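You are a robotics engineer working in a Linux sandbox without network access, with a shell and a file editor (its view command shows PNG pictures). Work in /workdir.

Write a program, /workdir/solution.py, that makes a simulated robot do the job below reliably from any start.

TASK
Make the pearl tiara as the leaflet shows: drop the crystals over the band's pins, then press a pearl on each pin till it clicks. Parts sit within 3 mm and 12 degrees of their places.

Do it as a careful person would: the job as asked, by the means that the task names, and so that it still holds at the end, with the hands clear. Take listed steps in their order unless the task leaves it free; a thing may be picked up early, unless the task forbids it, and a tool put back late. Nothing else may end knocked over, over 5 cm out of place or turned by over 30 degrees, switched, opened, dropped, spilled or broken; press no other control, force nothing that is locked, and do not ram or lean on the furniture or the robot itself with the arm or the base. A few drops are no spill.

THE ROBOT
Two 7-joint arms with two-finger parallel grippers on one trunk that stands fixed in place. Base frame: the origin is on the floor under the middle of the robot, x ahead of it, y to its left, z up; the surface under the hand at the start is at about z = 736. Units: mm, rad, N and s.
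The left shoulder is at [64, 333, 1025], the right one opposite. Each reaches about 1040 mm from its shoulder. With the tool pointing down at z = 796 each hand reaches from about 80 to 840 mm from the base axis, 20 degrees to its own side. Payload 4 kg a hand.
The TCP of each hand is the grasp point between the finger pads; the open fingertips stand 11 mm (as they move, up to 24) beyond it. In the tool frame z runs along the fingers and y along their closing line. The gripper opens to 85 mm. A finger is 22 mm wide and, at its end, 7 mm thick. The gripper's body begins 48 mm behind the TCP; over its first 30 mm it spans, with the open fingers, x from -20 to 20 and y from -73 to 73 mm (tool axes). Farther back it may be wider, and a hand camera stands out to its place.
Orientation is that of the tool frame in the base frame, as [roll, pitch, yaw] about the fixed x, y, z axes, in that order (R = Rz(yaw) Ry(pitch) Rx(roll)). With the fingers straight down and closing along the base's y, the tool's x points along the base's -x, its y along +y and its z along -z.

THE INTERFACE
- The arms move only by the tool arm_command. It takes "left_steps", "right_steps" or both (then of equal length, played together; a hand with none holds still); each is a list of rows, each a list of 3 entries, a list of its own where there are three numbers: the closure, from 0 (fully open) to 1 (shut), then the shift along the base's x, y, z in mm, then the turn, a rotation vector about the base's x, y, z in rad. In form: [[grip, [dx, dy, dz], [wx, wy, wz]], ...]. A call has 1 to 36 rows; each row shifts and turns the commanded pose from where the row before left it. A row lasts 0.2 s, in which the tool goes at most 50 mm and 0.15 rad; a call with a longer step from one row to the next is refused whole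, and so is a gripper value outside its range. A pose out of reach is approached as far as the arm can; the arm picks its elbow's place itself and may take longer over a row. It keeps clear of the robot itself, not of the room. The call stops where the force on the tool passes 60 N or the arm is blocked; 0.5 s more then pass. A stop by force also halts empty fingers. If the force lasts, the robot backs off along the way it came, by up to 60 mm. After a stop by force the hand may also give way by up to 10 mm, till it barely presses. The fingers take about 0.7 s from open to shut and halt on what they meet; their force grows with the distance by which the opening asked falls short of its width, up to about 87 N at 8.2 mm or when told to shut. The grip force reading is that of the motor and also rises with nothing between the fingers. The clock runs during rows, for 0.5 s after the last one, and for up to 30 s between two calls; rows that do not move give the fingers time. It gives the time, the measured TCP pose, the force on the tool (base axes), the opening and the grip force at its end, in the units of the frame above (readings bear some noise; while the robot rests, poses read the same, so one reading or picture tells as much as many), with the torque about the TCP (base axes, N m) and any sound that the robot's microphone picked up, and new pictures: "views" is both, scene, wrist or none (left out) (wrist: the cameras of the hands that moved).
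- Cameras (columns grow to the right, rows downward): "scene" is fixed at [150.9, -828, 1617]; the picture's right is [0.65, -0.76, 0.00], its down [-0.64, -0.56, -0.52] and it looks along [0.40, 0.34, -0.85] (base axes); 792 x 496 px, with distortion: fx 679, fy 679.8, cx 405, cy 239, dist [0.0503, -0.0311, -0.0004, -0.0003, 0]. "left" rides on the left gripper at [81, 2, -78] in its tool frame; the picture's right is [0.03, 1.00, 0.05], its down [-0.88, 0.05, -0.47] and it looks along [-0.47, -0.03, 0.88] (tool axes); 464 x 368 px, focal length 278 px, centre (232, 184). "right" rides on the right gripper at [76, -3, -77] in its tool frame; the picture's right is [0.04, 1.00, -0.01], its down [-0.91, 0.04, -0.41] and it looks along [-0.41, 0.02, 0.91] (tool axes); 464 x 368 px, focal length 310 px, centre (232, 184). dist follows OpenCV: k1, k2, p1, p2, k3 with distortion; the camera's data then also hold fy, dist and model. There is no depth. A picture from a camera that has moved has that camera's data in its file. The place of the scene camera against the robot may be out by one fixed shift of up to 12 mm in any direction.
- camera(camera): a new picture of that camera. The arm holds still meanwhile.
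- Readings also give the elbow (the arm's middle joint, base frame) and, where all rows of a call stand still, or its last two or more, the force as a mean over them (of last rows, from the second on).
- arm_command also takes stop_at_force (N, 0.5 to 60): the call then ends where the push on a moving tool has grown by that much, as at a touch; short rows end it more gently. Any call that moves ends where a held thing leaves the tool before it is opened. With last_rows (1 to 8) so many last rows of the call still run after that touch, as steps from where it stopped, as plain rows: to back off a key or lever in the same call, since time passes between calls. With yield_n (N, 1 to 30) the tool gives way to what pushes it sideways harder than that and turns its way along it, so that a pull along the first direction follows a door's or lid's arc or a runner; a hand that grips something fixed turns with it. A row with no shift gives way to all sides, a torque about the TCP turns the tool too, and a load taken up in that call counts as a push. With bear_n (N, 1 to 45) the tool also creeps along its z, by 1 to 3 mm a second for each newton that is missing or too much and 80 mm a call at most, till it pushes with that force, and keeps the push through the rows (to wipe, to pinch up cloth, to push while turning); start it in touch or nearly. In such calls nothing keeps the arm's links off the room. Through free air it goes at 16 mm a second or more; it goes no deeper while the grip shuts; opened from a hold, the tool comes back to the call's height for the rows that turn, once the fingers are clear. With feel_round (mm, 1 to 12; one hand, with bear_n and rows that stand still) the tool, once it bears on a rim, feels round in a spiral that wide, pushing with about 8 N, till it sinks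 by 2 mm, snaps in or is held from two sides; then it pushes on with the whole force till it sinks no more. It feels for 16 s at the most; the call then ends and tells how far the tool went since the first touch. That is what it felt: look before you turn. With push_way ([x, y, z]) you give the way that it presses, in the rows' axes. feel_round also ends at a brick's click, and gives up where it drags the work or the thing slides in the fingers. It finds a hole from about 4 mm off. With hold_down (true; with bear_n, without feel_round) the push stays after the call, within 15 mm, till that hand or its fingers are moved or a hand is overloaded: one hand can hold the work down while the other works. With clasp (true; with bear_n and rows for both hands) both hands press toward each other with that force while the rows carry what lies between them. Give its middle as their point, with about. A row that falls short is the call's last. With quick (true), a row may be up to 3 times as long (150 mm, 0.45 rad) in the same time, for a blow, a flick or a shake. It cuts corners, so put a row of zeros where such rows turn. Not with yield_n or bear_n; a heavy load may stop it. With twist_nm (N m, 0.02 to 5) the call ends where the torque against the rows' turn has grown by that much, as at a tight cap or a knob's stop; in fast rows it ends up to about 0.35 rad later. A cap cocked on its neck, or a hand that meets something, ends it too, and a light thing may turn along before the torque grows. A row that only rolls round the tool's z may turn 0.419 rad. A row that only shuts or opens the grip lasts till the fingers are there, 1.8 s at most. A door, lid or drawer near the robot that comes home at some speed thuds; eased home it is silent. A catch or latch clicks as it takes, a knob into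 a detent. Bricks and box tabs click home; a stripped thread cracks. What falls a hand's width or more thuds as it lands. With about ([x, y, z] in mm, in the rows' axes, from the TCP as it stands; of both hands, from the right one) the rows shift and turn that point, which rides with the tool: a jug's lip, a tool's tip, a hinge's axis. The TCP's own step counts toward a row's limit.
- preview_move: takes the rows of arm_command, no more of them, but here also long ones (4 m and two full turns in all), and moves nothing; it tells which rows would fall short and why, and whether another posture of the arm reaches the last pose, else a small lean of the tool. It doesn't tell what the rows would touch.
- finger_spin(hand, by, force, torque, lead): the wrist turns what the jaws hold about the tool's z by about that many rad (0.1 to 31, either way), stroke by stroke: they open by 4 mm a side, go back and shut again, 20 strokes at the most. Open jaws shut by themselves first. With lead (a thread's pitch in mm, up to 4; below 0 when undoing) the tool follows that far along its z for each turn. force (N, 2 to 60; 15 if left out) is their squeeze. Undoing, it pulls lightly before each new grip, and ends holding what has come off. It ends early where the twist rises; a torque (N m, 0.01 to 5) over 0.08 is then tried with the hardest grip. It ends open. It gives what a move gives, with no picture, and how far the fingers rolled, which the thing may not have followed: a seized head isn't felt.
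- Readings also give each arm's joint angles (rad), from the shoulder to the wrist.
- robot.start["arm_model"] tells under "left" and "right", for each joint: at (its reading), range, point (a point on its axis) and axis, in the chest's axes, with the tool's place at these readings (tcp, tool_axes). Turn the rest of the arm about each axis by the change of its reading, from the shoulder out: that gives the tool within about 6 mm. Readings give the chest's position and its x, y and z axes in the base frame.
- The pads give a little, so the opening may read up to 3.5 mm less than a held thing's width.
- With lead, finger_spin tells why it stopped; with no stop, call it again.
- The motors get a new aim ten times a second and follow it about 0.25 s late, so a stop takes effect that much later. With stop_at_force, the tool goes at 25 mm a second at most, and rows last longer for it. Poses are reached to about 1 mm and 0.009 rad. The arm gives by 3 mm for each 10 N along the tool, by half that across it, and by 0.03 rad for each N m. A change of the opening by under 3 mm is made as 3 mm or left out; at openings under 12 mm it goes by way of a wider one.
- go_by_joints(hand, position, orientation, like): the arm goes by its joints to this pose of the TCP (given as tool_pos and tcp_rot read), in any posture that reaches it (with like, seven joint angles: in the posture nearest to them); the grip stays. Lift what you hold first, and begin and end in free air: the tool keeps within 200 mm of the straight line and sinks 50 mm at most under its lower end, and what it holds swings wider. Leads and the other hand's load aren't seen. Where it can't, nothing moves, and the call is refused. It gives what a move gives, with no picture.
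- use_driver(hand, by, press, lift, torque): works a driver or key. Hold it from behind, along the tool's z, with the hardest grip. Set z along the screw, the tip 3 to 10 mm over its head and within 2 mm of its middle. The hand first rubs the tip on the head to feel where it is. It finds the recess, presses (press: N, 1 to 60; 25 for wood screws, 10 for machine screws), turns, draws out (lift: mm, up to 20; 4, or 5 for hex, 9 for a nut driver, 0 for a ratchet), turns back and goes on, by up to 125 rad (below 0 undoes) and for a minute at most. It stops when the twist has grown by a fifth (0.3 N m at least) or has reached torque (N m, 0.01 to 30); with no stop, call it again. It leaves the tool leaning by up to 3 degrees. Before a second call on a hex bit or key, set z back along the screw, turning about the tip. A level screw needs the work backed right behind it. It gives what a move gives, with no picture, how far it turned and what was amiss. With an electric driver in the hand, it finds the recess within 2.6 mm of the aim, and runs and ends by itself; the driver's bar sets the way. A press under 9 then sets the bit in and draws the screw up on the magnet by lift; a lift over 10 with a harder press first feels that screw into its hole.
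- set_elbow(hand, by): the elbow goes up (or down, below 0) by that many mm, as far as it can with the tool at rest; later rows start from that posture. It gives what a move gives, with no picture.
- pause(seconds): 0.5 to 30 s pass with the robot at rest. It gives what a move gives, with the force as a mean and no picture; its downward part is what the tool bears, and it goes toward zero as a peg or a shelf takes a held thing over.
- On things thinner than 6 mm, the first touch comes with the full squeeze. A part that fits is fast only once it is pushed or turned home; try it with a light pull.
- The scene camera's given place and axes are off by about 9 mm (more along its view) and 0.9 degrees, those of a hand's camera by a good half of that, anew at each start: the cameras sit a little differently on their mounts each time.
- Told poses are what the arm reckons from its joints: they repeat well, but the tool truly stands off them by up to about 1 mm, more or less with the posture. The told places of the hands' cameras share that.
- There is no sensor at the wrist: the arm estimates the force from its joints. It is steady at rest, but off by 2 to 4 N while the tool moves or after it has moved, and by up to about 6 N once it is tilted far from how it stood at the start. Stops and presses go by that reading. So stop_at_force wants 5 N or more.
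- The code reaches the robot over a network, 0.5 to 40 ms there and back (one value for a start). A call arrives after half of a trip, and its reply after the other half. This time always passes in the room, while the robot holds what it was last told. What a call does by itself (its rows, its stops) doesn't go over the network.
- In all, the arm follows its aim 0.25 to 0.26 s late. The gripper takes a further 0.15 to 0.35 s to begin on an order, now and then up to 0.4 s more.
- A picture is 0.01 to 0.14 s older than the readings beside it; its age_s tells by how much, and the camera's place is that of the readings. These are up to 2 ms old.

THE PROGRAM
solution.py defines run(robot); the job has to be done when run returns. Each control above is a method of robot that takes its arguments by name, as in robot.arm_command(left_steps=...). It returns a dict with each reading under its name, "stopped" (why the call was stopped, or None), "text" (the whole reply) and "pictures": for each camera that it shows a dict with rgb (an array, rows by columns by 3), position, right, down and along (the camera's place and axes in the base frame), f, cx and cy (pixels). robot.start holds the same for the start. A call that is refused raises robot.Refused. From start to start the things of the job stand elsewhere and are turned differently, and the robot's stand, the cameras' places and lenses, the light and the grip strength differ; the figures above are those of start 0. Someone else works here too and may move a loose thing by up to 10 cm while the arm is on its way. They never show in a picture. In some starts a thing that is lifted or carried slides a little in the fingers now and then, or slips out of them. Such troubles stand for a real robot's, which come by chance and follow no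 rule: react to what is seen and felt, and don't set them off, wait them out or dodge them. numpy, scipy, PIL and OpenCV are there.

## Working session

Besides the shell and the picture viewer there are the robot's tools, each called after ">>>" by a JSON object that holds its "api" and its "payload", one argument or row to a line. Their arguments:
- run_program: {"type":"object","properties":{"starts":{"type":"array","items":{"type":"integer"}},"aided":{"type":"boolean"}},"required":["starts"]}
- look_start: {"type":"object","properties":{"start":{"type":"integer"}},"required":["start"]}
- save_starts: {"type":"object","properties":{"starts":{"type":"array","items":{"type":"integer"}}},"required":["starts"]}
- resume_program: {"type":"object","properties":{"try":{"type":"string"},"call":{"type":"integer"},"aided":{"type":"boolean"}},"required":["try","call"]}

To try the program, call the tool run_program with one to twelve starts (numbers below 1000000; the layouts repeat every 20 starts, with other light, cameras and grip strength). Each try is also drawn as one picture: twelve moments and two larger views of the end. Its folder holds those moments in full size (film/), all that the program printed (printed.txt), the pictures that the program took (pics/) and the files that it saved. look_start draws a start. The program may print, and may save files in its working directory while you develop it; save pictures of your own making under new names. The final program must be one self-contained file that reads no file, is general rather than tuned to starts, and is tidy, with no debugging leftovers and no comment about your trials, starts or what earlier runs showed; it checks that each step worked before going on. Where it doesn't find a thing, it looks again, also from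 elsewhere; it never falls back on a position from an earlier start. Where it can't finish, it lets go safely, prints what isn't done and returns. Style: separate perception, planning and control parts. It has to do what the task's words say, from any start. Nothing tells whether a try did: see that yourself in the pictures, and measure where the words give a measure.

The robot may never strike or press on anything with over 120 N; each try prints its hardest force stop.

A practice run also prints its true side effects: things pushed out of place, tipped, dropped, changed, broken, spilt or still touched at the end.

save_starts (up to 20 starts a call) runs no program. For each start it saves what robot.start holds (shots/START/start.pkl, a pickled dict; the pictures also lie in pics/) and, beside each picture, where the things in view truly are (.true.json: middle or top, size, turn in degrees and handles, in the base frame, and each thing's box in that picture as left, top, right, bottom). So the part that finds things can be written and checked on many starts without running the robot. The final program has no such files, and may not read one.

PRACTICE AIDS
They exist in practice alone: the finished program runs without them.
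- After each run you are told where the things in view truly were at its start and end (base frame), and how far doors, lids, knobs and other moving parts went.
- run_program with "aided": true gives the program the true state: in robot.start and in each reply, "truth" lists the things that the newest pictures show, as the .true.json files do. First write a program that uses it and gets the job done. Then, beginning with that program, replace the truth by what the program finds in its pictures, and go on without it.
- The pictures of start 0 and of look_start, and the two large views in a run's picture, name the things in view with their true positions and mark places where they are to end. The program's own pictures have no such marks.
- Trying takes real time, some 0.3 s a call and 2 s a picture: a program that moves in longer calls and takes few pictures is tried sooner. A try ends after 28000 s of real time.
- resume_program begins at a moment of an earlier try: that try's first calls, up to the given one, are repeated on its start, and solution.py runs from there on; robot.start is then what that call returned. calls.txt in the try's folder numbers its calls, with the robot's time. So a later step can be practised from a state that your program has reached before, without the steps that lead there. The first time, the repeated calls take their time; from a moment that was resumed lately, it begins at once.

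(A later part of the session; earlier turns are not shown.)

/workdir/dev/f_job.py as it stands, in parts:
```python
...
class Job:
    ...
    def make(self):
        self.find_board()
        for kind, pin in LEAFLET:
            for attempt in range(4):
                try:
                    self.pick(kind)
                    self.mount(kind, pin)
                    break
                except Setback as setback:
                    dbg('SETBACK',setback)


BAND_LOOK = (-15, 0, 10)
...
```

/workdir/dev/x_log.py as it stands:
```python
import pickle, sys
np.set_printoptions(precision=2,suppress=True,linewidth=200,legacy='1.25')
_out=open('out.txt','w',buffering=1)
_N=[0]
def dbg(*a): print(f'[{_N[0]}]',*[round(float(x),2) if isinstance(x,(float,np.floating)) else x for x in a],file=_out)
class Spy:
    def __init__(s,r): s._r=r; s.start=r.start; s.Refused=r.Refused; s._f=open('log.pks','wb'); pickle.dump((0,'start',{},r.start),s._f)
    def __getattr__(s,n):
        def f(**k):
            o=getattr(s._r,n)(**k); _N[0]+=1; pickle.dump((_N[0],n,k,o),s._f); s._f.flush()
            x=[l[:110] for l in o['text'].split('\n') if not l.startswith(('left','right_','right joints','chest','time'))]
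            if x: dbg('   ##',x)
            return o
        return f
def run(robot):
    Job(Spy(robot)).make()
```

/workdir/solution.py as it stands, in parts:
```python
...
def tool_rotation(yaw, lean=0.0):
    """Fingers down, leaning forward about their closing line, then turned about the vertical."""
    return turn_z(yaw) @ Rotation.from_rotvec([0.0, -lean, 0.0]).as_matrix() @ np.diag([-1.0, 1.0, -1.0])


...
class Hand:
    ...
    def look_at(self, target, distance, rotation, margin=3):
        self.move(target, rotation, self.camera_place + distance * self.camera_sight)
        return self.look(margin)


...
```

>>> {"api": "run_program", "payload": {
  "starts": [0,2],
  "aided": true
}}

```text
start 0: the program ran to its end; ended at 579 s after 457 calls; force stops 0; side effects: the hand isn't clear of tiara pearl; picture: runs/008_start0/film.png
truly, at the start (base frame, mm): green tiara crystal middle [565.0, -375.0, 752.0], turned -177.0 degrees; green tiara crystal middle [571.0, -620.0, 752.0], turned 111.0 degrees; pink tiara crystal middle [510.0, -682.0, 752.0], turned 65.0 degrees; large blue tiara crystal middle [483.0, -667.0, 753.0], turned 92.0 degrees; large blue tiara crystal middle [422.0, -677.0, 753.0], turned 33.0 degrees; green tiara crystal middle [481.0, -635.0, 752.0], turned -10.0 degrees; pink tiara crystal middle [519.0, -353.0, 752.0], turned -46.0 degrees; green tiara crystal middle [476.0, -324.0, 752.0], turned -145.0 degrees; round tiara pearl middle [493.0, -392.0, 753.0], turned -54.0 degrees; round tiara pearl middle [603.0, -414.0, 753.0], turned 174.0 degrees; round tiara pearl middle [622.0, -368.0, 753.0], turned -105.0 degrees; tiara drop pearl middle [478.0, -370.0, 757.0], turned 41.0 degrees;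 round tiara pearl middle [430.0, -595.0, 753.0], turned -140.0 degrees; round tiara pearl middle [555.0, -668.0, 753.0], turned 152.0 degrees; round tiara pearl middle [539.0, -629.0, 753.0], turned 134.0 degrees; tiara band middle [506.0, -510.0, 768.0], turned -99.0 degrees
truly, at the end (base frame, mm): green tiara crystal middle [467.0, -530.0, 763.0], turned -120.0 degrees; green tiara crystal middle [476.0, -478.0, 763.0], turned 118.0 degrees; pink tiara crystal middle [476.0, -478.0, 773.0], turned 72.0 degrees; large blue tiara crystal middle [466.0, -503.0, 777.0], turned 160.0 degrees; large blue tiara crystal middle [466.0, -503.0, 764.0], turned 68.0 degrees; green tiara crystal middle [495.0, -459.0, 763.0], turned -35.0 degrees; pink tiara crystal middle [468.0, -530.0, 773.0], turned 8.0 degrees; green tiara crystal middle [479.0, -554.0, 763.0], turned -64.0 degrees; round tiara pearl middle [468.0, -530.0, 784.0], turned 3.0 degrees; round tiara pearl middle [495.0, -459.0, 774.0], turned 160.0 degrees; round tiara pearl middle [500.0, -571.0, 765.0], turned -176.0 degrees; tiara drop pearl middle [466.0, -503.0, 794.0], turned 24.0 degrees; round tiara pearl middle [521.0, -450.0, 765.0], turned 178.0 degrees; round tiara pearl middle [480.0, -554.0, 774.0], turned -127.0 degrees; round tiara pearl middle [476.0, -478.0, 784.0], turned 143.0 degrees; tiara band middle [507.0, -510.0, 768.0], turned -100.0 degrees

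start 2: the program ran to its end; ended at 586 s after 459 calls; force stops 0; side effects: the hand isn't clear of tiara pearl; picture: runs/008_start2/film.png
truly, at the start (base frame, mm): green tiara crystal middle [703.0, -302.0, 756.0], turned 26.0 degrees; green tiara crystal middle [649.0, -263.0, 756.0], turned 58.0 degrees; pink tiara crystal middle [601.0, -323.0, 756.0], turned -7.0 degrees; large blue tiara crystal middle [711.0, -593.0, 758.0], turned -90.0 degrees; large blue tiara crystal middle [706.0, -528.0, 758.0], turned -132.0 degrees; green tiara crystal middle [659.0, -546.0, 756.0], turned -91.0 degrees; pink tiara crystal middle [777.0, -534.0, 756.0], turned -35.0 degrees; green tiara crystal middle [636.0, -633.0, 756.0], turned 129.0 degrees; round tiara pearl middle [626.0, -340.0, 758.0], turned 144.0 degrees; round tiara pearl middle [608.0, -298.0, 758.0], turned 152.0 degrees; round tiara pearl middle [536.0, -303.0, 758.0], turned 130.0 degrees; tiara drop pearl middle [568.0, -351.0, 762.0], turned 163.0 degrees; round tiara pearl middle [757.0, -593.0, 758.0], turned -18.0 degrees; round tiara pearl middle [670.0, -626.0, 758.0], turned -167.0 degrees; round tiara pearl middle [618.0, -594.0, 758.0], turned 47.0 degrees; tiara band middle [641.0, -453.0, 773.0], turned -73.0 degrees
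truly, at the end (base frame, mm): green tiara crystal middle [638.0, -505.0, 768.0], turned -20.0 degrees; green tiara crystal middle [616.0, -489.0, 768.0], turned 141.0 degrees; pink tiara crystal middle [616.0, -489.0, 777.0], turned 22.0 degrees; large blue tiara crystal middle [603.0, -466.0, 769.0], turned -30.0 degrees; large blue tiara crystal middle [603.0, -466.0, 781.0], turned -111.0 degrees; green tiara crystal middle [608.0, -415.0, 768.0], turned -80.0 degrees; pink tiara crystal middle [600.0, -440.0, 777.0], turned 37.0 degrees; green tiara crystal middle [601.0, -440.0, 768.0], turned 164.0 degrees; round tiara pearl middle [616.0, -490.0, 788.0], turned -132.0 degrees; round tiara pearl middle [638.0, -505.0, 779.0], turned 82.0 degrees; round tiara pearl middle [600.0, -440.0, 788.0], turned 165.0 degrees; tiara drop pearl middle [603.0, -467.0, 798.0], turned -138.0 degrees; round tiara pearl middle [626.0, -395.0, 769.0], turned 15.0 degrees; round tiara pearl middle [664.0, -511.0, 769.0], turned 140.0 degrees; round tiara pearl middle [609.0, -415.0, 779.0], turned 59.0 degrees; tiara band middle [642.0, -454.0, 773.0], turned -72.0 degrees
```

```bash
cd /workdir && grep -v "^\[[0-9]*\] seen" runs/008_start0/out.txt | cut -c1-170; grep "\] seen" runs/008_start0/out.txt | cut -c1-24 | tr '\n' ';'; cat runs/008_start0/printed.txt | tail -5; du -sh runs/008_start0
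```

```text
[2] guess Board(origin=array([ 535., -520.,  752.]), yaw=-0.15707963267948966, scale=1.0) Board(origin=array([ 535., -520.,  752.]), yaw=-0.15707963267948966, scale=1.0)
[2] overview Board(origin=array([ 532.22, -518.01,  752.  ]), yaw=-0.157744189682966, scale=0.9934652395032512) [0.77]
[16] calib Board(origin=array([ 529.61, -513.52,  746.47]), yaw=-0.15604404411376743, scale=1.0012936622525423) [ 1.95  2.17  0.38 17.12  6.48  0.11] [0.83 0.95 0.97 0.97
[16] pick green crystal [ 476.23 -323.67  751.22] yaw 48.0 lean 0.0 cost 0.02
[19] close [-0.33  0.16  0.  ] 1.67
[23] at [ 0.35 -0.02  0.19] [ 0.4 -1.6  0.1]
[25] gripped -0.22 39.7 [ 0.9 -1.4  0. ] [ 0.35 -0.   20.78] seen [-0.27  0.44 -0.  ] 0.71
[28] band [-0.06  0.06  0.19] -0.08 0.95
[28] staged -0.22 [-0.68  0.41 -0.  ] 0.59
[34] insert -2 (0, 0) [ 0.   -0.21 -1.27] [ 0.15  0.55 14.83] 15.82 [ 1.4 -0.6  0.2] False
[38] band [-0.25  0.21  0.13] 0.01 0.99
[38] check [-0.52 -0.43  0.32] 0.38
[38] pick green crystal [ 565.38 -374.65  751.22] yaw 48.0 lean 0.0 cost 0.02
[42] close [-0.37  0.16  0.  ] 1.82
[46] at [ 0.2  -0.17  0.79] [-1.  -1.1 -0.3]
[48] gripped -0.22 38.1 [-0.5 -1.2 -0.7] [ 0.12 -0.   21.48] seen [-0.03  0.27  0.  ] 0.8
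[51] band [-0.15  0.3  -0.01] -0.11 0.89
[51] staged -0.22 [-0.55  0.01 -0.  ] 0.51
[57] insert -1 (0, 0) [ 0.34 -0.02 -0.86] [ 0.45 -0.4  23.84] 25.53 [ 0.9 -1.6  0.4] False
[61] band [-0.27  0.01 -0.01] -0.17 0.85
[61] check [-0.7   0.08  0.52] 0.41
[61] pick blue crystal [ 422.18 -676.79  752.57] yaw 48.0 lean 0.0 cost 0.02
[65] close [-0.22  0.02  0.  ] 1.85
[75] at [ 0.61 -0.48 -0.26] [ 2.6 -0.6 -1.2]
[77] gripped -0.32 32.5 [ 1.8 -0.8 -0.8] [ 0.42  0.   19.23] seen [-0.54  0.41 -0.  ] 0.69
[80] band [ 0.03  0.48 -0.04] -0.16 0.82
[80] staged -0.32 [-0.79 -0.49  0.  ] 0.48
[86] insert 0 (0, 0) [-0.27 -0.16 -1.88] [ 0.2   0.27 29.72] 31.04 [ 0.6 -1.5 -0.7] False
[90] band [-0.32  0.76 -0.32] -0.44 0.87
[90] check [-0.05 -0.14 -0.11] 0.28
[90] pick green crystal [ 572.02 -619.8   751.22] yaw 48.0 lean 0.0 cost 0.02
[94] close [-0.41 -0.11  0.  ] 1.86
[104] at [ 0.46 -0.92 -0.61] [ 0.9 -1.2 -2.3]
[106] gripped -0.22 34.0 [ 0.9 -1.2 -2.3] [ 0.46 -0.   20.08] seen [-0.13  0.23 -0.  ] 0.75
[109] band [-0.01  0.68 -0.11] -0.42 0.83
[109] staged -0.22 [-0.37  0.56  0.  ] 0.44
[117] insert 1 (0, 0) [ 0.16 -0.02 -1.46] [ 0.35  0.1  24.24] 25.53 [ 0.2 -1.3  0.1] False
[121] band [-0.04  0.58 -0.01] -0.58 0.84
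[121] check [-0.51  0.06  0.02] 0.42
[121] pick green crystal [ 481.98 -635.16  751.22] yaw 58.0 lean 0.0 cost 0.11
[125] close [-0.5  -0.03  0.  ] 1.92
[132] at [ 0.15 -0.21  0.79] [-0.5 -1.9 -1.4]
[134] gripped -0.22 37.7 [-0.6 -2.1 -1.4] [ 0.15 -0.   21.48] seen [ 0.11 -0.23  0.  ] 0.81
[137] band [-0.21  0.47 -0.04] -0.48 0.96
[137] staged -0.22 [-0.23  0.12 -0.  ] 0.48
[143] insert 2 (0, 0) [-0.15  0.09 -1.11] [-0.01  0.06 14.19] 15.82 [-1.   0.  -0.6] False
[147] band [ 0.06  0.52 -0.04] -0.68 0.91
[147] check [-0.05  0.65  0.51] 0.44
[147] pick pink crystal [ 519.38 -352.77  751.22] yaw 48.0 lean 0.0 cost 0.02
[151] close [-0.37  0.24  0.  ] 1.51
[156] at [0.34 0.   1.49] [ 1.3 -0.5 -0.1]
[158] gripped -0.22 36.9 [ 1.9 -0.8  2.8] [ 0.11  0.   22.28] seen [ 0.09  0.39 -0.  ] 0.75
[161] band [0.07 0.22 0.17] -0.82 0.85
[161] staged -0.22 [0.02 0.23 0.  ] 0.45
[170] insert -1 (0, 0) [-0.15 -0.22 -1.68] [-0.05 -0.2  13.82] 16.02 [ 0.5 -0.6  0. ] False
[174] band [ 0.16  0.36 -0.01] -0.91 0.83
[174] check [ 0.78  0.48 -0.19] 0.19
[174] pick blue crystal [ 482.49 -666.43  752.57] yaw 13.0 lean 0.0 cost 0.29
[178] close [0.61 0.09 0.  ] 1.84
[188] at [ 0.78 -0.02 -0.16] [ 0.1 -1.5 -0.4]
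[190] gripped -0.82 33.4 [ 0.5 -1.8  1.4] [ 0.8  -0.   19.83] seen [ 0.24 -0.03  0.  ] 0.69
[193] band [-0.01  0.65 -0.24] -0.74 0.86
[193] staged -0.82 [ 0.64 -0.25 -0.  ] 0.47
[200] insert 0 (0, 0) [-0.3   0.09 -2.69] [ 0.32  0.2  17.91] 18.82 [ 0.7 -2.  -1.4] False
[204] band [-0.11  0.99 -0.44] -0.57 0.92
[204] check [ 0.08 -0.01 -0.04] 0.15
[204] pick pink crystal [ 511.04 -681.5   751.22] yaw 48.0 lean 0.0 cost 0.02
[208] close [-0.24 -0.01  0.  ] 1.79
[215] at [-0.11 -0.2   0.69] [-0.4 -1.6 -0.7]
[217] gripped -0.22 34.2 [-0.6 -1.6 -0.7] [-0.11 -0.   21.48] seen [0.2  0.18 0.  ] 0.77
[220] band [ 0.07  0.51 -0.24] -0.72 0.85
[220] staged -0.22 [ 0.12 -0.02  0.  ] 0.42
[226] insert 1 (0, 0) [ 0.12 -0.32 -1.59] [ 0.51 -0.46 14.31] 16.02 [-0.7 -1.1 -1.2] False
[230] band [ 0.52  0.18 -0.02] -0.1 0.76
[230] check [-0.07  0.19  0.19] 0.13
[230] pick drop pearl [ 477.69 -369.44  753.37] yaw 98.0 lean 0.0 cost 0.46
[234] close [-0.05  1.11  0.  ] 1.55
[241] at [0.2  0.16 1.72] [ 1.4 -0.6 -1.7]
[243] gripped -0.32 49.7 [ 1.2 -0.6 -2. ] [ 0.2   0.   20.23] seen [1.33 0.52 0.  ] 0.5
[246] band [0.14 0.18 0.03] -0.64 0.79
[246] staged -0.32 [ 1.13  0.46 -0.  ] 0.59
[257] insert 0 (0, 0) [ 0.06 -0.23 -1.71] [ 0.01 -0.53  4.59] 6.61 [-0.2 -1.3  5. ] False
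[260]    ## ['heard: snap']
[260] pressed [-0.41 -0.25 -0.52] [-4.5  0.5 18.7] True
[261] eased [-0.41 -0.21 -0.52] [-0.7 -0.9  5.4]
[265] band [ 0.06  0.53 -0.23] 0.51 0.83
[265] check [2.9  1.84 0.82] 0.0
[265] pick round pearl [ 493.19 -392.3   752.47] yaw 48.0 lean 0.0 cost 0.02
[269] close [0.19 0.19 0.  ] 1.92
[273] at [-0.07  0.12  0.49] [-0.8 -0.7 -0.6]
[275] gripped -0.32 50.8 [-1.1 -0.4 -0.8] [-0.14  0.   19.83] seen [ 0.06 -0.25 -0.  ] 0.63
[278] band [ 0.31  0.34 -0.25] 0.15 0.87
[278] staged -0.32 [-0.22  0.05  0.  ] 0.63
[288] insert -1 (0, 0) [-0.27  0.06 -1.41] [ 0.73 -0.08  4.79] 6.51 [-0.2 -0.9  3.2] False
[291]    ## ['heard: snap']
[291] pressed [ 0.53 -0.17 -0.61] [-3.3  1.  15.7] True
[292] eased [ 0.56 -0.23 -0.71] [-0.7 -0.2  5.7]
[296] band [ 0.45 -0.17 -0.12] 0.16 0.85
[296] check [1.84 2.91 0.82] 0.0
[296] pick round pearl [ 539.66 -629.66  752.47] yaw 48.0 lean 0.0 cost 0.02
[300] close [0.06 0.1  0.  ] 1.93
[306] at [ 0.18  0.02 -0.51] [ 2.1 -1.6 -1.4]
[308] gripped 0.08 54.5 [ 2.2 -1.3 -2.7] [ 0.16  0.   18.83] seen [-0.18 -0.02  0.  ] 0.69
[311] band [ 0.44  0.18 -0.13] 0.17 0.84
[311] staged 0.08 [-0.22  0.45  0.  ] 0.57
[317] insert 1 (0, 0) [-0.11  0.07 -2.48] [ 0.04 -0.62  5.12] 6.51 [-0.3 -1.4  4.3] False
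[320]    ## ['heard: snap']
[320] pressed [ 0.21 -0.32 -0.39] [-3.6 -0.4 16.9] True
[321] eased [ 0.25 -0.28 -0.49] [-0.8 -1.1  6.6]
[325] band [0.54 0.06 0.05] -0.01 0.82
[325] check [3.4  0.53 0.83] 0.0
[325] pick round pearl [ 555.03 -667.98  752.47] yaw 48.0 lean 0.0 cost 0.02
[329] close [0.14 0.11 0.  ] 1.93
[333] at [ 0.23 -0.22 -0.  ] [-0.4  1.2  0.2]
[335] gripped -0.32 55.5 [-0.6  1.1  0.2] [ 0.16 -0.   19.33] seen [-0.08  0.14 -0.  ] 0.59
[338] band [0.5  0.06 0.07] 0.14 0.99
[338] staged -0.32 [-0.43  0.2   0.  ] 0.61
[350] insert -2 (0, 0) [ 0.27  0.56 -1.49] [0.46 0.68 5.01] 6.31 [ 2.1 -1.3  1.4] False
[353]    ## ['heard: snap']
[353] pressed [ 0.66  0.14 -0.  ] [-0.5 -0.5 13.4] True
[354] eased [ 0.69  0.09 -0.  ] [ 1.  -0.5  6.1]
[358] band [ 0.27 -0.09  0.06] 0.02 0.99
[358] check [-0.03 -0.06  0.01] 0.12
[358] pick round pearl [ 603.29 -413.88  752.47] yaw 48.0 lean 0.0 cost 0.02
[362] close [-0.07 -0.4   0.  ] 1.92
[372] at [0.19 0.48 0.7 ] [ 0.2  0.  -1.4]
[374] gripped 0.08 51.6 [0.4 0.  1.1] [ 0.58 -0.   20.33] seen [-0.44 -0.08 -0.  ] 0.7
[377] band [ 0.55 -0.28 -0.19] -0.02 0.92
[377] staged 0.08 [-0.3  -0.21 -0.  ] 0.58
[389] insert 2 (0, 0) [-0.36  0.41 -1.65] [-0.42 -0.23  4.85] 6.31 [ 0.  -1.4  4.7] False
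[391]    ## ['heard: snap']
[391] pressed [-0.19  0.16 -0.16] [-2.8 -0.8 13.6] True
[392] eased [-0.19  0.15 -0.26] [ 0.5 -1.8  3.1]
[396] band [ 1.04 -0.14 -0.47] -0.6 0.89
[396] check [ 0.23 -0.35 -0.21] 0.14
[396] pick round pearl [ 621.79 -367.73  752.47] yaw 48.0 lean 0.0 cost 0.02
[400] close [ 0.13 -0.09  0.  ] 1.89
[404] at [ 0.11 -0.17  0.09] [ 1.1 -2.6  1.2]
[406] gripped 0.08 54.5 [ 0.6 -2.1  0.8] [ 0.12  0.   19.32] seen [-0.13  0.1  -0.  ] 0.68
[409] band [ 0.63 -0.18 -0.16] -0.52 0.93
[409] staged 0.08 [ 0.43 -0.35 -0.  ] 0.62
[421] insert -3 (0, 0) [ 0.03  0.03 -1.44] [-0.23  0.37  4.56] 6.31 [-0.7  0.7  5.8] False
[424]    ## ['heard: snap']
[424] pressed [-0.42  0.04 -0.65] [-4.1  2.2 17.7] True
[425] eased [-0.43  0.13 -0.65] [-1.   0.7  6.2]
[429] band [ 1.06  0.04 -0.32] -0.2 0.91
[429] check [-0.04 -0.32  0.2 ] 0.56
[429] pick round pearl [ 430.62 -595.47  752.47] yaw 48.0 lean 0.0 cost 0.02
[433] close [-0.14 -0.09  0.  ] 1.99
[437] at [0.01 0.15 0.49] [ 0.8 -2.1 -1.1]
[439] gripped -0.32 50.9 [ 0.8 -2.2 -1.1] [ 0.01  0.   19.93] seen [-0.13  0.1  -0.  ] 0.59
[442] band [ 0.89  0.18 -0.15] -0.07 0.89
[442] staged -0.32 [-1.32  0.73  0.01] 0.53
[448] insert 3 (0, 0) [ 0.14  0.05 -0.52] [-0.22 -0.21  5.28] 6.31 [ 0.3 -1.2 -0.4] False
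[452]    ## ['heard: snap']
[452] pressed [-0.46 -0.19  1.67] [-4.2 -0.1 15.3] True
[453] eased [-0.44 -0.13  1.67] [-0.6 -1.   3.9]
[457] band [ 1.29 -0.34 -0.42] -0.07 0.85
[457] check [0.35 0.4  0.49] 0.39
[16] seen 8 loose 8 [('b;[16] seen 7 loose 15 [(';[19] seen 2 loose 15 [(';[25] gripped -0.22 39.7 ;[42] seen 1 loose 14 [(';[48] gripped -0.22 38.1 ;[65] seen 1 loose 13 [(';[77] gripped -0.32 32.5 ;[94] seen 2 loose 12 [(';[106] gripped -0.22 34.0;[125] seen 2 loose 11 [(;[134] gripped -0.22 37.7;[151] seen 3 loose 10 [(;[158] gripped -0.22 36.9;[178] seen 1 loose 9 [(';[190] gripped -0.82 33.4;[208] seen 1 loose 8 [(';[217] gripped -0.22 34.2;[234] seen 2 loose 7 [(';[243] gripped -0.32 49.7;[269] seen 1 loose 6 [(';[275] gripped -0.32 50.8;[300] seen 2 loose 5 [(';[308] gripped 0.08 54.5 ;[329] seen 1 loose 4 [(';[335] gripped -0.32 55.5;[362] seen 1 loose 3 [(';[374] gripped 0.08 51.6 ;[400] seen 1 loose 2 [(';[406] gripped 0.08 54.5 ;[433] seen 1 loose 1 [(';[439] gripped -0.32 50.9;62M	runs/008_start0
```

View /workdir/runs/008_start0/film.png

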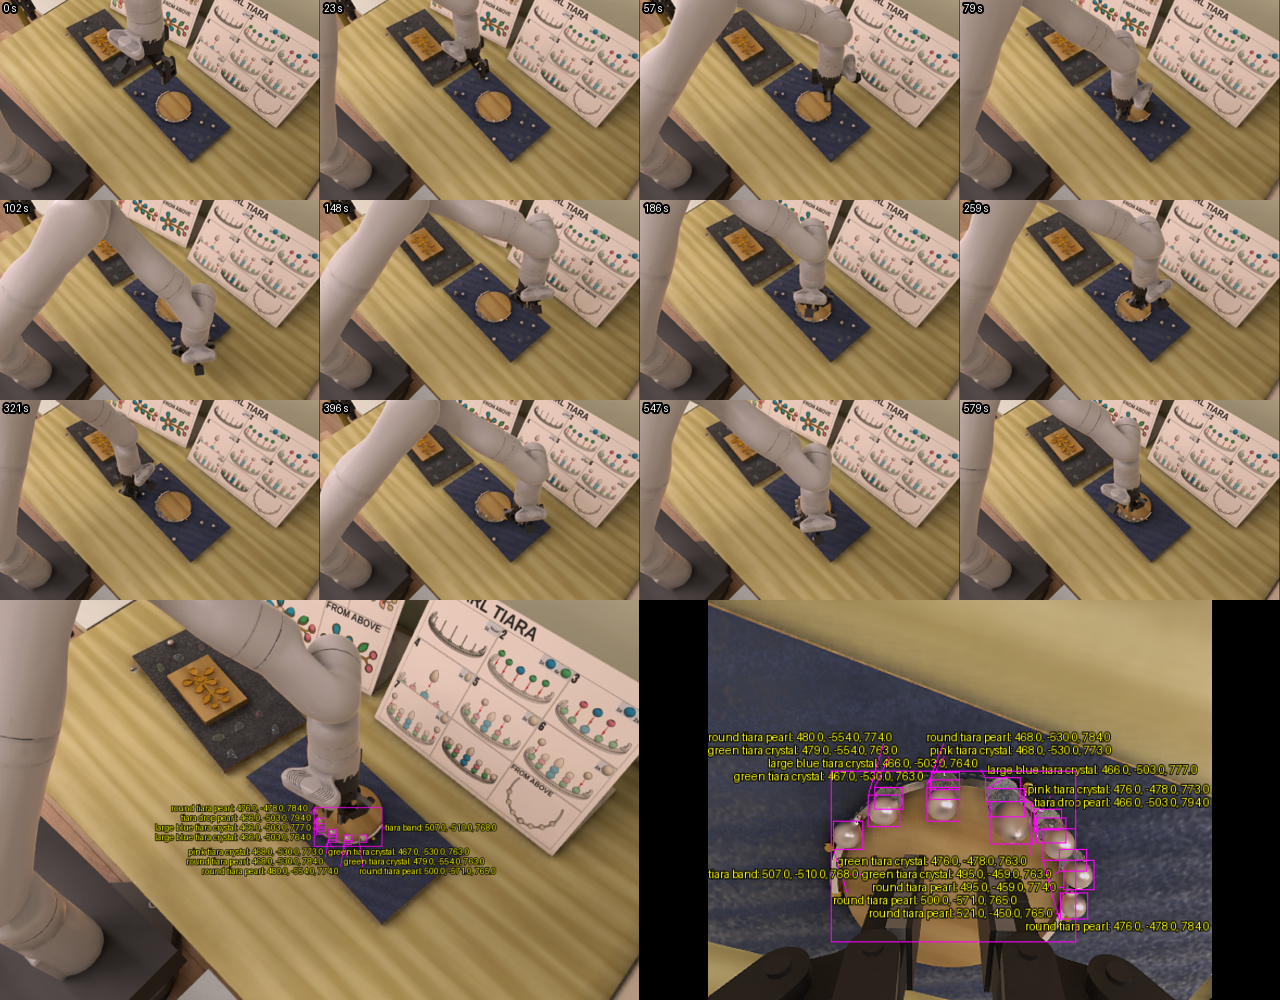

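```bash
cd /workdir && python3 - <<'E'
s=open('dev/f_job.py').read()
s=s.replace("""                    dbg('SETBACK',setback)
""","""                    dbg('SETBACK',setback)
        self.hand.look_at(self.board.origin,330,tool_rotation(0.0))
""")
open('dev/f_job.py','w').write(s)
E
cat dev/[a-f]_*.py dev/x_log.py > solution.py
cat > tmp/summ.py <<'E'
import sys,glob,re,numpy as np
for d in sorted(glob.glob(f'/workdir/runs/{sys.argv[1]}_*')):
    print('==',d.split('/')[-1])
    for l in open(d+'/out.txt'):
        l=l.rstrip();w=l.split()[1];num=[float(x) for x in re.findall(r'-?\d+\.\d*',l)]
        show=w=='SETBACK' or (w=='##' and l.count("'")>0 and not l.endswith("['heard: snap']"))
        if w=='staged': show=np.hypot(num[1],num[2])>1.1
        if w=='insert': show=num[-5]<3
        if w=='band': show=num[-1]<0.6
        if w=='pressed': show='False' in l or abs(num[2])>1.2
        if w=='calib': print('  calib',l[l.rindex('['):])
        if w=='pick': show=num[-1]>6.5
        if show: print('  ',l[:150])
E
```

```text
(no output)
```

>>> {"api": "run_program", "payload": {
  "starts": [1,3,5,6,8,10,13,15],
  "aided": true
}}

```text
start 1: the program ran to its end; ended at 579 s after 456 calls; force stops 0; side effects: none; picture: runs/009_start1/film.png
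truly, at the start (base frame, mm): green tiara crystal middle [559.0, -336.0, 752.0], turned -30.0 degrees; green tiara crystal middle [699.0, -293.0, 752.0], turned -108.0 degrees; pink tiara crystal middle [734.0, -574.0, 752.0], turned 23.0 degrees; large blue tiara crystal middle [665.0, -606.0, 753.0], turned -44.0 degrees; large blue tiara crystal middle [634.0, -362.0, 753.0], turned 172.0 degrees; green tiara crystal middle [623.0, -648.0, 752.0], turned 14.0 degrees; pink tiara crystal middle [727.0, -339.0, 752.0], turned -169.0 degrees; green tiara crystal middle [730.0, -623.0, 752.0], turned 138.0 degrees; round tiara pearl middle [671.0, -365.0, 753.0], turned 60.0 degrees; round tiara pearl middle [637.0, -303.0, 753.0], turned -96.0 degrees; round tiara pearl middle [606.0, -623.0, 753.0], turned 17.0 degrees; tiara drop pearl middle [595.0, -354.0, 757.0], turned 54.0 degrees; round tiara pearl middle [695.0, -581.0, 753.0], turned 141.0 degrees; round tiara pearl middle [652.0, -641.0, 753.0], turned 31.0 degrees; round tiara pearl middle [772.0, -624.0, 753.0], turned 37.0 degrees; green leaf stone middle [512.0, -104.0, 752.0], turned -50.0 degrees
truly, at the end (base frame, mm): green tiara crystal middle [616.0, -511.0, 763.0], turned 44.0 degrees; green tiara crystal middle [636.0, -531.0, 763.0], turned -178.0 degrees; large blue tiara crystal middle [607.0, -485.0, 777.0], turned -135.0 degrees; pink tiara crystal middle [616.0, -511.0, 773.0], turned -93.0 degrees; round tiara pearl middle [662.0, -541.0, 765.0], turned 3.0 degrees; round tiara pearl middle [621.0, -433.0, 775.0], turned -91.0 degrees; round tiara pearl middle [609.0, -458.0, 785.0], turned 43.0 degrees; tiara drop pearl middle [607.0, -486.0, 795.0], turned 104.0 degrees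; round tiara pearl middle [617.0, -511.0, 785.0], turned -143.0 degrees; round tiara pearl middle [636.0, -531.0, 775.0], turned -39.0 degrees; round tiara pearl middle [643.0, -416.0, 765.0], turned 50.0 degrees; tiara band middle [649.0, -479.0, 768.0], turned -82.0 degrees; blue project board middle [672.0, -475.0, 745.0], turned -81.0 degrees; green leaf stone middle [512.0, -104.0, 752.0], turned -50.0 degrees; blue petal stone middle [492.0, -153.0, 752.0], turned -92.0 degrees; blue petal stone middle [587.0, -190.0, 752.0], turned 42.0 degrees

start 3: the program ran to its end; ended at 612 s after 471 calls; force stops 0; side effects: none; picture: runs/009_start3/film.png
truly, at the start (base frame, mm): green tiara crystal middle [664.0, -530.0, 754.0], turned 20.0 degrees; green tiara crystal middle [771.0, -562.0, 754.0], turned 121.0 degrees; pink tiara crystal middle [680.0, -573.0, 754.0], turned -36.0 degrees; large blue tiara crystal middle [705.0, -297.0, 755.0], turned -42.0 degrees; large blue tiara crystal middle [764.0, -600.0, 755.0], turned 136.0 degrees; green tiara crystal middle [645.0, -254.0, 754.0], turned -56.0 degrees; pink tiara crystal middle [786.0, -314.0, 754.0], turned 81.0 degrees; green tiara crystal middle [758.0, -260.0, 754.0], turned 128.0 degrees; round tiara pearl middle [733.0, -315.0, 755.0], turned -45.0 degrees; round tiara pearl middle [668.0, -266.0, 755.0], turned -137.0 degrees; round tiara pearl middle [729.0, -511.0, 755.0], turned -171.0 degrees; tiara drop pearl middle [654.0, -299.0, 759.0], turned 10.0 degrees; round tiara pearl middle [650.0, -587.0, 755.0], turned -43.0 degrees; round tiara pearl middle [633.0, -552.0, 755.0], turned 71.0 degrees; round tiara pearl middle [705.0, -567.0, 755.0], turned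 -86.0 degrees; green leaf stone middle [493.0, 83.0, 755.0], turned -77.0 degrees
truly, at the end (base frame, mm): green tiara crystal middle [654.0, -446.0, 765.0], turned 81.0 degrees; green tiara crystal middle [671.0, -372.0, 765.0], turned 163.0 degrees; pink tiara crystal middle [654.0, -446.0, 775.0], turned 35.0 degrees; large blue tiara crystal middle [649.0, -420.0, 767.0], turned 38.0 degrees; large blue tiara crystal middle [649.0, -420.0, 779.0], turned -153.0 degrees; green tiara crystal middle [655.0, -394.0, 765.0], turned 15.0 degrees; pink tiara crystal middle [655.0, -394.0, 775.0], turned 99.0 degrees; green tiara crystal middle [669.0, -468.0, 765.0], turned -144.0 degrees; round tiara pearl middle [669.0, -468.0, 776.0], turned 43.0 degrees; round tiara pearl middle [691.0, -482.0, 767.0], turned 153.0 degrees; round tiara pearl middle [671.0, -372.0, 776.0], turned 166.0 degrees; tiara drop pearl middle [649.0, -419.0, 796.0], turned 49.0 degrees; round tiara pearl middle [654.0, -446.0, 786.0], turned 21.0 degrees; round tiara pearl middle [655.0, -393.0, 786.0], turned 87.0 degrees; round tiara pearl middle [695.0, -360.0, 767.0], turned -116.0 degrees; tiara band middle [690.0, -421.0, 770.0], turned -92.0 degrees

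start 5: the program ran to its end; ended at 615 s after 491 calls; force stops 0; side effects: none; picture: runs/009_start5/film.png
truly, at the start (base frame, mm): green tiara crystal middle [662.0, -604.0, 763.0], turned 33.0 degrees; green tiara crystal middle [515.0, -323.0, 763.0], turned -15.0 degrees; pink tiara crystal middle [691.0, -658.0, 763.0], turned 101.0 degrees; large blue tiara crystal middle [648.0, -333.0, 765.0], turned 42.0 degrees; large blue tiara crystal middle [542.0, -622.0, 765.0], turned -164.0 degrees; green tiara crystal middle [664.0, -355.0, 763.0], turned 56.0 degrees; pink tiara crystal middle [625.0, -376.0, 763.0], turned -24.0 degrees; green tiara crystal middle [662.0, -638.0, 763.0], turned -158.0 degrees; round tiara pearl middle [580.0, -689.0, 765.0], turned -47.0 degrees; round tiara pearl middle [549.0, -335.0, 765.0], turned -102.0 degrees; round tiara pearl middle [554.0, -408.0, 765.0], turned -98.0 degrees; tiara drop pearl middle [518.0, -410.0, 769.0], turned 83.0 degrees; round tiara pearl middle [556.0, -664.0, 765.0], turned -30.0 degrees; round tiara pearl middle [590.0, -637.0, 765.0], turned -159.0 degrees; round tiara pearl middle [695.0, -619.0, 765.0], turned -175.0 degrees; brooch frame middle [536.0, -51.0, 773.0], turned -92.0 degrees
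truly, at the end (base frame, mm): green tiara crystal middle [572.0, -556.0, 775.0], turned 92.0 degrees; pink tiara crystal middle [546.0, -483.0, 785.0], turned 127.0 degrees; large blue tiara crystal middle [544.0, -511.0, 789.0], turned 92.0 degrees; large blue tiara crystal middle [543.0, -510.0, 777.0], turned -114.0 degrees; green tiara crystal middle [558.0, -458.0, 775.0], turned -2.0 degrees; pink tiara crystal middle [553.0, -536.0, 785.0], turned 49.0 degrees; green tiara crystal middle [545.0, -483.0, 775.0], turned -107.0 degrees; round tiara pearl middle [580.0, -442.0, 777.0], turned -69.0 degrees; round tiara pearl middle [545.0, -483.0, 796.0], turned -75.0 degrees; round tiara pearl middle [573.0, -556.0, 786.0], turned 5.0 degrees; tiara drop pearl middle [544.0, -511.0, 807.0], turned 138.0 degrees; round tiara pearl middle [598.0, -566.0, 777.0], turned -123.0 degrees; round tiara pearl middle [558.0, -459.0, 786.0], turned -156.0 degrees; round tiara pearl middle [553.0, -536.0, 796.0], turned -100.0 degrees; tiara band middle [586.0, -504.0, 780.0], turned -82.0 degrees; blue project board middle [609.0, -500.0, 757.0], turned -82.0 degrees

start 6: the program ran to its end; ended at 578 s after 449 calls; force stops 0; side effects: none; picture: runs/009_start6/film.png
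truly, at the start (base frame, mm): green tiara crystal middle [536.0, -650.0, 751.0], turned 48.0 degrees; green tiara crystal middle [644.0, -400.0, 751.0], turned -35.0 degrees; pink tiara crystal middle [600.0, -699.0, 751.0], turned -67.0 degrees; large blue tiara crystal middle [611.0, -351.0, 753.0], turned 130.0 degrees; large blue tiara crystal middle [553.0, -332.0, 753.0], turned 57.0 degrees; green tiara crystal middle [435.0, -663.0, 751.0], turned -112.0 degrees; pink tiara crystal middle [508.0, -614.0, 751.0], turned -52.0 degrees; green tiara crystal middle [559.0, -678.0, 751.0], turned -14.0 degrees; round tiara pearl middle [595.0, -396.0, 752.0], turned 82.0 degrees; round tiara pearl middle [448.0, -609.0, 752.0], turned 110.0 degrees; round tiara pearl middle [468.0, -679.0, 752.0], turned 3.0 degrees; tiara drop pearl middle [472.0, -402.0, 757.0], turned 152.0 degrees; round tiara pearl middle [578.0, -650.0, 752.0], turned -29.0 degrees; round tiara pearl middle [514.0, -376.0, 752.0], turned 56.0 degrees; round tiara pearl middle [485.0, -325.0, 752.0], turned -48.0 degrees; tiara band middle [516.0, -517.0, 768.0], turned -99.0 degrees
truly, at the end (base frame, mm): green tiara crystal middle [485.0, -484.0, 763.0], turned 56.0 degrees; green tiara crystal middle [488.0, -561.0, 763.0], turned 47.0 degrees; pink tiara crystal middle [485.0, -483.0, 772.0], turned -70.0 degrees; large blue tiara crystal middle [475.0, -508.0, 764.0], turned 162.0 degrees; large blue tiara crystal middle [475.0, -508.0, 777.0], turned 90.0 degrees; green tiara crystal middle [505.0, -464.0, 763.0], turned -138.0 degrees; pink tiara crystal middle [476.0, -536.0, 772.0], turned 4.0 degrees; green tiara crystal middle [475.0, -536.0, 763.0], turned 49.0 degrees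; round tiara pearl middle [509.0, -578.0, 764.0], turned 12.0 degrees; round tiara pearl middle [531.0, -455.0, 764.0], turned 70.0 degrees; round tiara pearl middle [476.0, -536.0, 784.0], turned 59.0 degrees; tiara drop pearl middle [475.0, -509.0, 794.0], turned -176.0 degrees; round tiara pearl middle [485.0, -483.0, 784.0], turned -21.0 degrees; round tiara pearl middle [488.0, -561.0, 774.0], turned 136.0 degrees; round tiara pearl middle [505.0, -464.0, 774.0], turned -65.0 degrees; tiara band middle [517.0, -516.0, 768.0], turned -100.0 degrees

start 8: the program ran to its end; ended at 565 s after 433 calls; force stops 0; side effects: none; picture: runs/009_start8/film.png
truly, at the start (base frame, mm): green tiara crystal middle [476.0, -629.0, 748.0], turned 59.0 degrees; green tiara crystal middle [557.0, -323.0, 748.0], turned -7.0 degrees; pink tiara crystal middle [586.0, -355.0, 748.0], turned 128.0 degrees; large blue tiara crystal middle [669.0, -349.0, 750.0], turned 178.0 degrees; large blue tiara crystal middle [616.0, -666.0, 750.0], turned 23.0 degrees; green tiara crystal middle [509.0, -610.0, 748.0], turned -139.0 degrees; pink tiara crystal middle [580.0, -659.0, 748.0], turned 157.0 degrees; green tiara crystal middle [501.0, -673.0, 748.0], turned -98.0 degrees; round tiara pearl middle [625.0, -386.0, 749.0], turned -155.0 degrees; round tiara pearl middle [591.0, -620.0, 749.0], turned -158.0 degrees; round tiara pearl middle [554.0, -625.0, 749.0], turned -73.0 degrees; tiara drop pearl middle [553.0, -358.0, 754.0], turned -69.0 degrees; round tiara pearl middle [593.0, -389.0, 749.0], turned -144.0 degrees; round tiara pearl middle [500.0, -585.0, 749.0], turned -5.0 degrees; round tiara pearl middle [689.0, -387.0, 749.0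], turned 177.0 degrees; green leaf stone middle [426.0, 25.0, 750.0], turned -62.0 degrees
truly, at the end (base frame, mm): green tiara crystal middle [516.0, -517.0, 759.0], turned 111.0 degrees; green tiara crystal middle [526.0, -541.0, 759.0], turned 68.0 degrees; pink tiara crystal middle [528.0, -466.0, 769.0], turned 133.0 degrees; large blue tiara crystal middle [517.0, -490.0, 761.0], turned -154.0 degrees; large blue tiara crystal middle [517.0, -490.0, 773.0], turned 51.0 degrees; green tiara crystal middle [548.0, -449.0, 759.0], turned 167.0 degrees; pink tiara crystal middle [516.0, -516.0, 769.0], turned -146.0 degrees; round tiara pearl middle [574.0, -442.0, 761.0], turned 165.0 degrees; round tiara pearl middle [548.0, -449.0, 770.0], turned -178.0 degrees; round tiara pearl middle [516.0, -516.0, 780.0], turned -21.0 degrees; tiara drop pearl middle [517.0, -490.0, 789.0], turned -42.0 degrees; round tiara pearl middle [545.0, -559.0, 761.0], turned 151.0 degrees; round tiara pearl middle [526.0, -541.0, 770.0], turned 71.0 degrees; round tiara pearl middle [528.0, -466.0, 780.0], turned -179.0 degrees; tiara band middle [556.0, -500.0, 764.0], turned -104.0 degrees; blue project board middle [578.0, -505.0, 742.0], turned -104.0 degrees

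start 10: the program ran to its end; ended at 597 s after 463 calls; force stops 0; side effects: none; picture: runs/009_start10/film.png
truly, at the start (base frame, mm): green tiara crystal middle [800.0, -538.0, 755.0], turned -165.0 degrees; green tiara crystal middle [730.0, -243.0, 755.0], turned 151.0 degrees; pink tiara crystal middle [771.0, -602.0, 755.0], turned 44.0 degrees; large blue tiara crystal middle [756.0, -283.0, 756.0], turned -85.0 degrees; large blue tiara crystal middle [721.0, -597.0, 756.0], turned 143.0 degrees; green tiara crystal middle [627.0, -578.0, 755.0], turned 102.0 degrees; pink tiara crystal middle [620.0, -276.0, 755.0], turned 71.0 degrees; green tiara crystal middle [647.0, -627.0, 755.0], turned -13.0 degrees; round tiara pearl middle [713.0, -292.0, 756.0], turned -129.0 degrees; round tiara pearl middle [678.0, -615.0, 756.0], turned 156.0 degrees; round tiara pearl middle [669.0, -257.0, 756.0], turned -111.0 degrees; tiara drop pearl middle [603.0, -338.0, 760.0], turned -157.0 degrees; round tiara pearl middle [726.0, -563.0, 756.0], turned 103.0 degrees; round tiara pearl middle [653.0, -335.0, 756.0], turned 169.0 degrees; round tiara pearl middle [678.0, -581.0, 756.0], turned 137.0 degrees; blue petal stone middle [434.0, -80.0, 755.0], turned -116.0 degrees
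truly, at the end (base frame, mm): green tiara crystal middle [649.0, -395.0, 766.0], turned -132.0 degrees; green tiara crystal middle [660.0, -493.0, 766.0], turned -113.0 degrees; pink tiara crystal middle [635.0, -419.0, 776.0], turned 116.0 degrees; large blue tiara crystal middle [633.0, -447.0, 768.0], turned -36.0 degrees; large blue tiara crystal middle [633.0, -446.0, 781.0], turned -167.0 degrees; green tiara crystal middle [635.0, -419.0, 766.0], turned 127.0 degrees; pink tiara crystal middle [641.0, -473.0, 776.0], turned 144.0 degrees; green tiara crystal middle [642.0, -472.0, 766.0], turned 62.0 degrees; round tiara pearl middle [661.0, -493.0, 778.0], turned -32.0 degrees; round tiara pearl middle [642.0, -473.0, 788.0], turned -132.0 degrees; round tiara pearl middle [649.0, -395.0, 778.0], turned -110.0 degrees; tiara drop pearl middle [633.0, -446.0, 798.0], turned -108.0 degrees; round tiara pearl middle [671.0, -378.0, 768.0], turned 80.0 degrees; round tiara pearl middle [686.0, -504.0, 768.0], turned 109.0 degrees; round tiara pearl middle [636.0, -419.0, 788.0], turned 161.0 degrees; tiara band middle [675.0, -441.0, 771.0], turned -83.0 degrees

start 13: the program ran to its end; ended at 578 s after 453 calls; force stops 0; side effects: none; picture: runs/009_start13/film.png
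truly, at the start (base frame, mm): green tiara crystal middle [542.0, -302.0, 764.0], turned 174.0 degrees; green tiara crystal middle [795.0, -524.0, 764.0], turned 132.0 degrees; pink tiara crystal middle [682.0, -543.0, 764.0], turned 62.0 degrees; large blue tiara crystal middle [740.0, -484.0, 765.0], turned -52.0 degrees; large blue tiara crystal middle [656.0, -287.0, 765.0], turned -132.0 degrees; green tiara crystal middle [683.0, -289.0, 764.0], turned -3.0 degrees; pink tiara crystal middle [704.0, -529.0, 764.0], turned -7.0 degrees; green tiara crystal middle [667.0, -580.0, 764.0], turned -138.0 degrees; round tiara pearl middle [757.0, -537.0, 765.0], turned -162.0 degrees; round tiara pearl middle [578.0, -278.0, 765.0], turned -33.0 degrees; round tiara pearl middle [729.0, -580.0, 765.0], turned -25.0 degrees; tiara drop pearl middle [589.0, -344.0, 769.0], turned 85.0 degrees; round tiara pearl middle [802.0, -475.0, 765.0], turned 122.0 degrees; round tiara pearl middle [621.0, -301.0, 765.0], turned 139.0 degrees; round tiara pearl middle [664.0, -254.0, 765.0], turned -99.0 degrees; green leaf stone middle [463.0, 55.0, 765.0], turned -38.0 degrees
truly, at the end (base frame, mm): green tiara crystal middle [669.0, -472.0, 775.0], turned 108.0 degrees; green tiara crystal middle [629.0, -387.0, 775.0], turned -169.0 degrees; pink tiara crystal middle [624.0, -413.0, 784.0], turned 104.0 degrees; large blue tiara crystal middle [630.0, -439.0, 789.0], turned -34.0 degrees; large blue tiara crystal middle [630.0, -438.0, 776.0], turned -45.0 degrees; green tiara crystal middle [624.0, -413.0, 775.0], turned 41.0 degrees; pink tiara crystal middle [645.0, -459.0, 784.0], turned 85.0 degrees; round tiara pearl middle [695.0, -474.0, 777.0], turned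 177.0 degrees; round tiara pearl middle [669.0, -472.0, 786.0], turned -98.0 degrees; round tiara pearl middle [629.0, -387.0, 786.0], turned -5.0 degrees; tiara drop pearl middle [630.0, -438.0, 805.0], turned 152.0 degrees; round tiara pearl middle [644.0, -365.0, 777.0], turned 147.0 degrees; round tiara pearl middle [624.0, -413.0, 795.0], turned -178.0 degrees; round tiara pearl middle [646.0, -459.0, 795.0], turned -8.0 degrees; tiara band middle [667.0, -421.0, 780.0], turned -65.0 degrees; blue project board middle [687.0, -411.0, 757.0], turned -65.0 degrees

start 15: the program ran to its end; ended at 598 s after 447 calls; force stops 0; side effects: none; picture: runs/009_start15/film.png
truly, at the start (base frame, mm): green tiara crystal middle [660.0, -237.0, 760.0], turned 172.0 degrees; green tiara crystal middle [684.0, -293.0, 760.0], turned -40.0 degrees; pink tiara crystal middle [721.0, -300.0, 760.0], turned 8.0 degrees; large blue tiara crystal middle [759.0, -240.0, 761.0], turned 19.0 degrees; large blue tiara crystal middle [775.0, -305.0, 761.0], turned 129.0 degrees; green tiara crystal middle [823.0, -523.0, 759.0], turned 103.0 degrees; pink tiara crystal middle [765.0, -549.0, 760.0], turned -87.0 degrees; green tiara crystal middle [718.0, -537.0, 760.0], turned 111.0 degrees; round tiara pearl middle [807.0, -554.0, 761.0], turned -100.0 degrees; round tiara pearl middle [697.0, -567.0, 761.0], turned 10.0 degrees; round tiara pearl middle [695.0, -526.0, 761.0], turned -158.0 degrees; tiara drop pearl middle [651.0, -317.0, 765.0], turned 43.0 degrees; round tiara pearl middle [756.0, -519.0, 761.0], turned -177.0 degrees; round tiara pearl middle [727.0, -579.0, 761.0], turned 37.0 degrees; round tiara pearl middle [689.0,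 -242.0, 761.0], turned -110.0 degrees; brooch frame middle [629.0, 28.0, 770.0], turned -60.0 degrees
truly, at the end (base frame, mm): green tiara crystal middle [682.0, -439.0, 771.0], turned -96.0 degrees; green tiara crystal middle [700.0, -459.0, 771.0], turned 56.0 degrees; pink tiara crystal middle [682.0, -439.0, 780.0], turned 81.0 degrees; large blue tiara crystal middle [674.0, -414.0, 772.0], turned 66.0 degrees; large blue tiara crystal middle [674.0, -415.0, 784.0], turned 176.0 degrees; green tiara crystal middle [690.0, -366.0, 771.0], turned 138.0 degrees; pink tiara crystal middle [677.0, -388.0, 780.0], turned -153.0 degrees; green tiara crystal middle [677.0, -388.0, 771.0], turned 179.0 degrees; round tiara pearl middle [712.0, -350.0, 772.0], turned -70.0 degrees; round tiara pearl middle [700.0, -459.0, 781.0], turned 135.0 degrees; round tiara pearl middle [682.0, -439.0, 791.0], turned -86.0 degrees; tiara drop pearl middle [674.0, -414.0, 800.0], turned 90.0 degrees; round tiara pearl middle [723.0, -469.0, 772.0], turned 123.0 degrees; round tiara pearl middle [690.0, -366.0, 781.0], turned 37.0 degrees; round tiara pearl middle [677.0, -388.0, 791.0], turned -86.0 degrees; tiara band middle [714.0, -410.0, 775.0], turned -84.0 degrees
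```

```bash
cd /workdir && python3 tmp/summ.py 009 | head -120
```

```text
== 009_start1
  calib [0.78 0.9  0.98 0.94 0.96 0.98 0.88 0.93]
   [287] pressed [ 1.27 -0.15  3.9 ] [-3.5  0.5 14.7] True
== 009_start10
  calib [0.89 0.97 0.97 0.9  0.98 0.94 0.9  0.96]
   [183] staged -0.37 [-1.08 -0.8  -0.  ] 0.38
   [214] staged -0.19 [-2.16 -0.05  0.36] 0.44
== 009_start13
   [3]    ## ['right hand out of reach, approached as far as the arm can: row 4 (row 4: the arm would meet the other arm; sho']
  calib [0.84 0.9  0.96 0.85 0.98 0.95 0.88 0.94]
== 009_start15
  calib [0.72 0.93 0.96 0.9  0.97 0.98 0.89 0.9 ]
   [128] pick green crystal [ 823.68 -523.9   759.96] yaw 13.0 lean 15.0 cost 6.83
   [348] pressed [0.99 0.42 1.73] [-5.   0.7 16.5] True
== 009_start3
  calib [0.84 0.94 0.93 0.89 0.98 0.93 0.87 0.93]
== 009_start5
  calib [0.9  0.94 0.95 0.88 0.98 0.91 0.89 0.94]
   [261]    ## ['stopped in row 11 (right hand): the force on the tool changed by as much as was asked; the commanded pose now ']
   [261] insert 0 (0, 0) [ 0.15  0.14 -2.49] [ 0.48 -0.57  0.21] 6.76 [ 0.9  0.7 -1.1] True
   [270]    ## ['stopped in row 8 (right hand): the force on the tool changed by as much as was asked; the commanded pose now l']
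   [270] insert 0 (0, 0) [-0.26  0.06 -2.11] [-0.01 -0.31  0.39] 6.76 [1.  1.  0.4] True
   [273] staged -0.28 [1.3 0.7 0. ] 0.5
== 009_start6
  calib [0.84 0.9  0.96 0.82 0.97 0.9  0.89 0.87]
   [262]    ## ['stopped in row 14 (right hand): the force on the tool changed by as much as was asked; the commanded pose now ']
== 009_start8
  calib [0.71 0.85 0.97 0.91 0.91 0.99 0.84 0.93]
   [80] staged -0.39 [-1.04 -0.62  0.  ] 0.35
   [231] staged -0.1 [ 1.65 -0.12 -0.  ] 0.61
   [269]    ## ['stopped in row 12 (right hand): the force on the tool changed by as much as was asked; the commanded pose now ']
```

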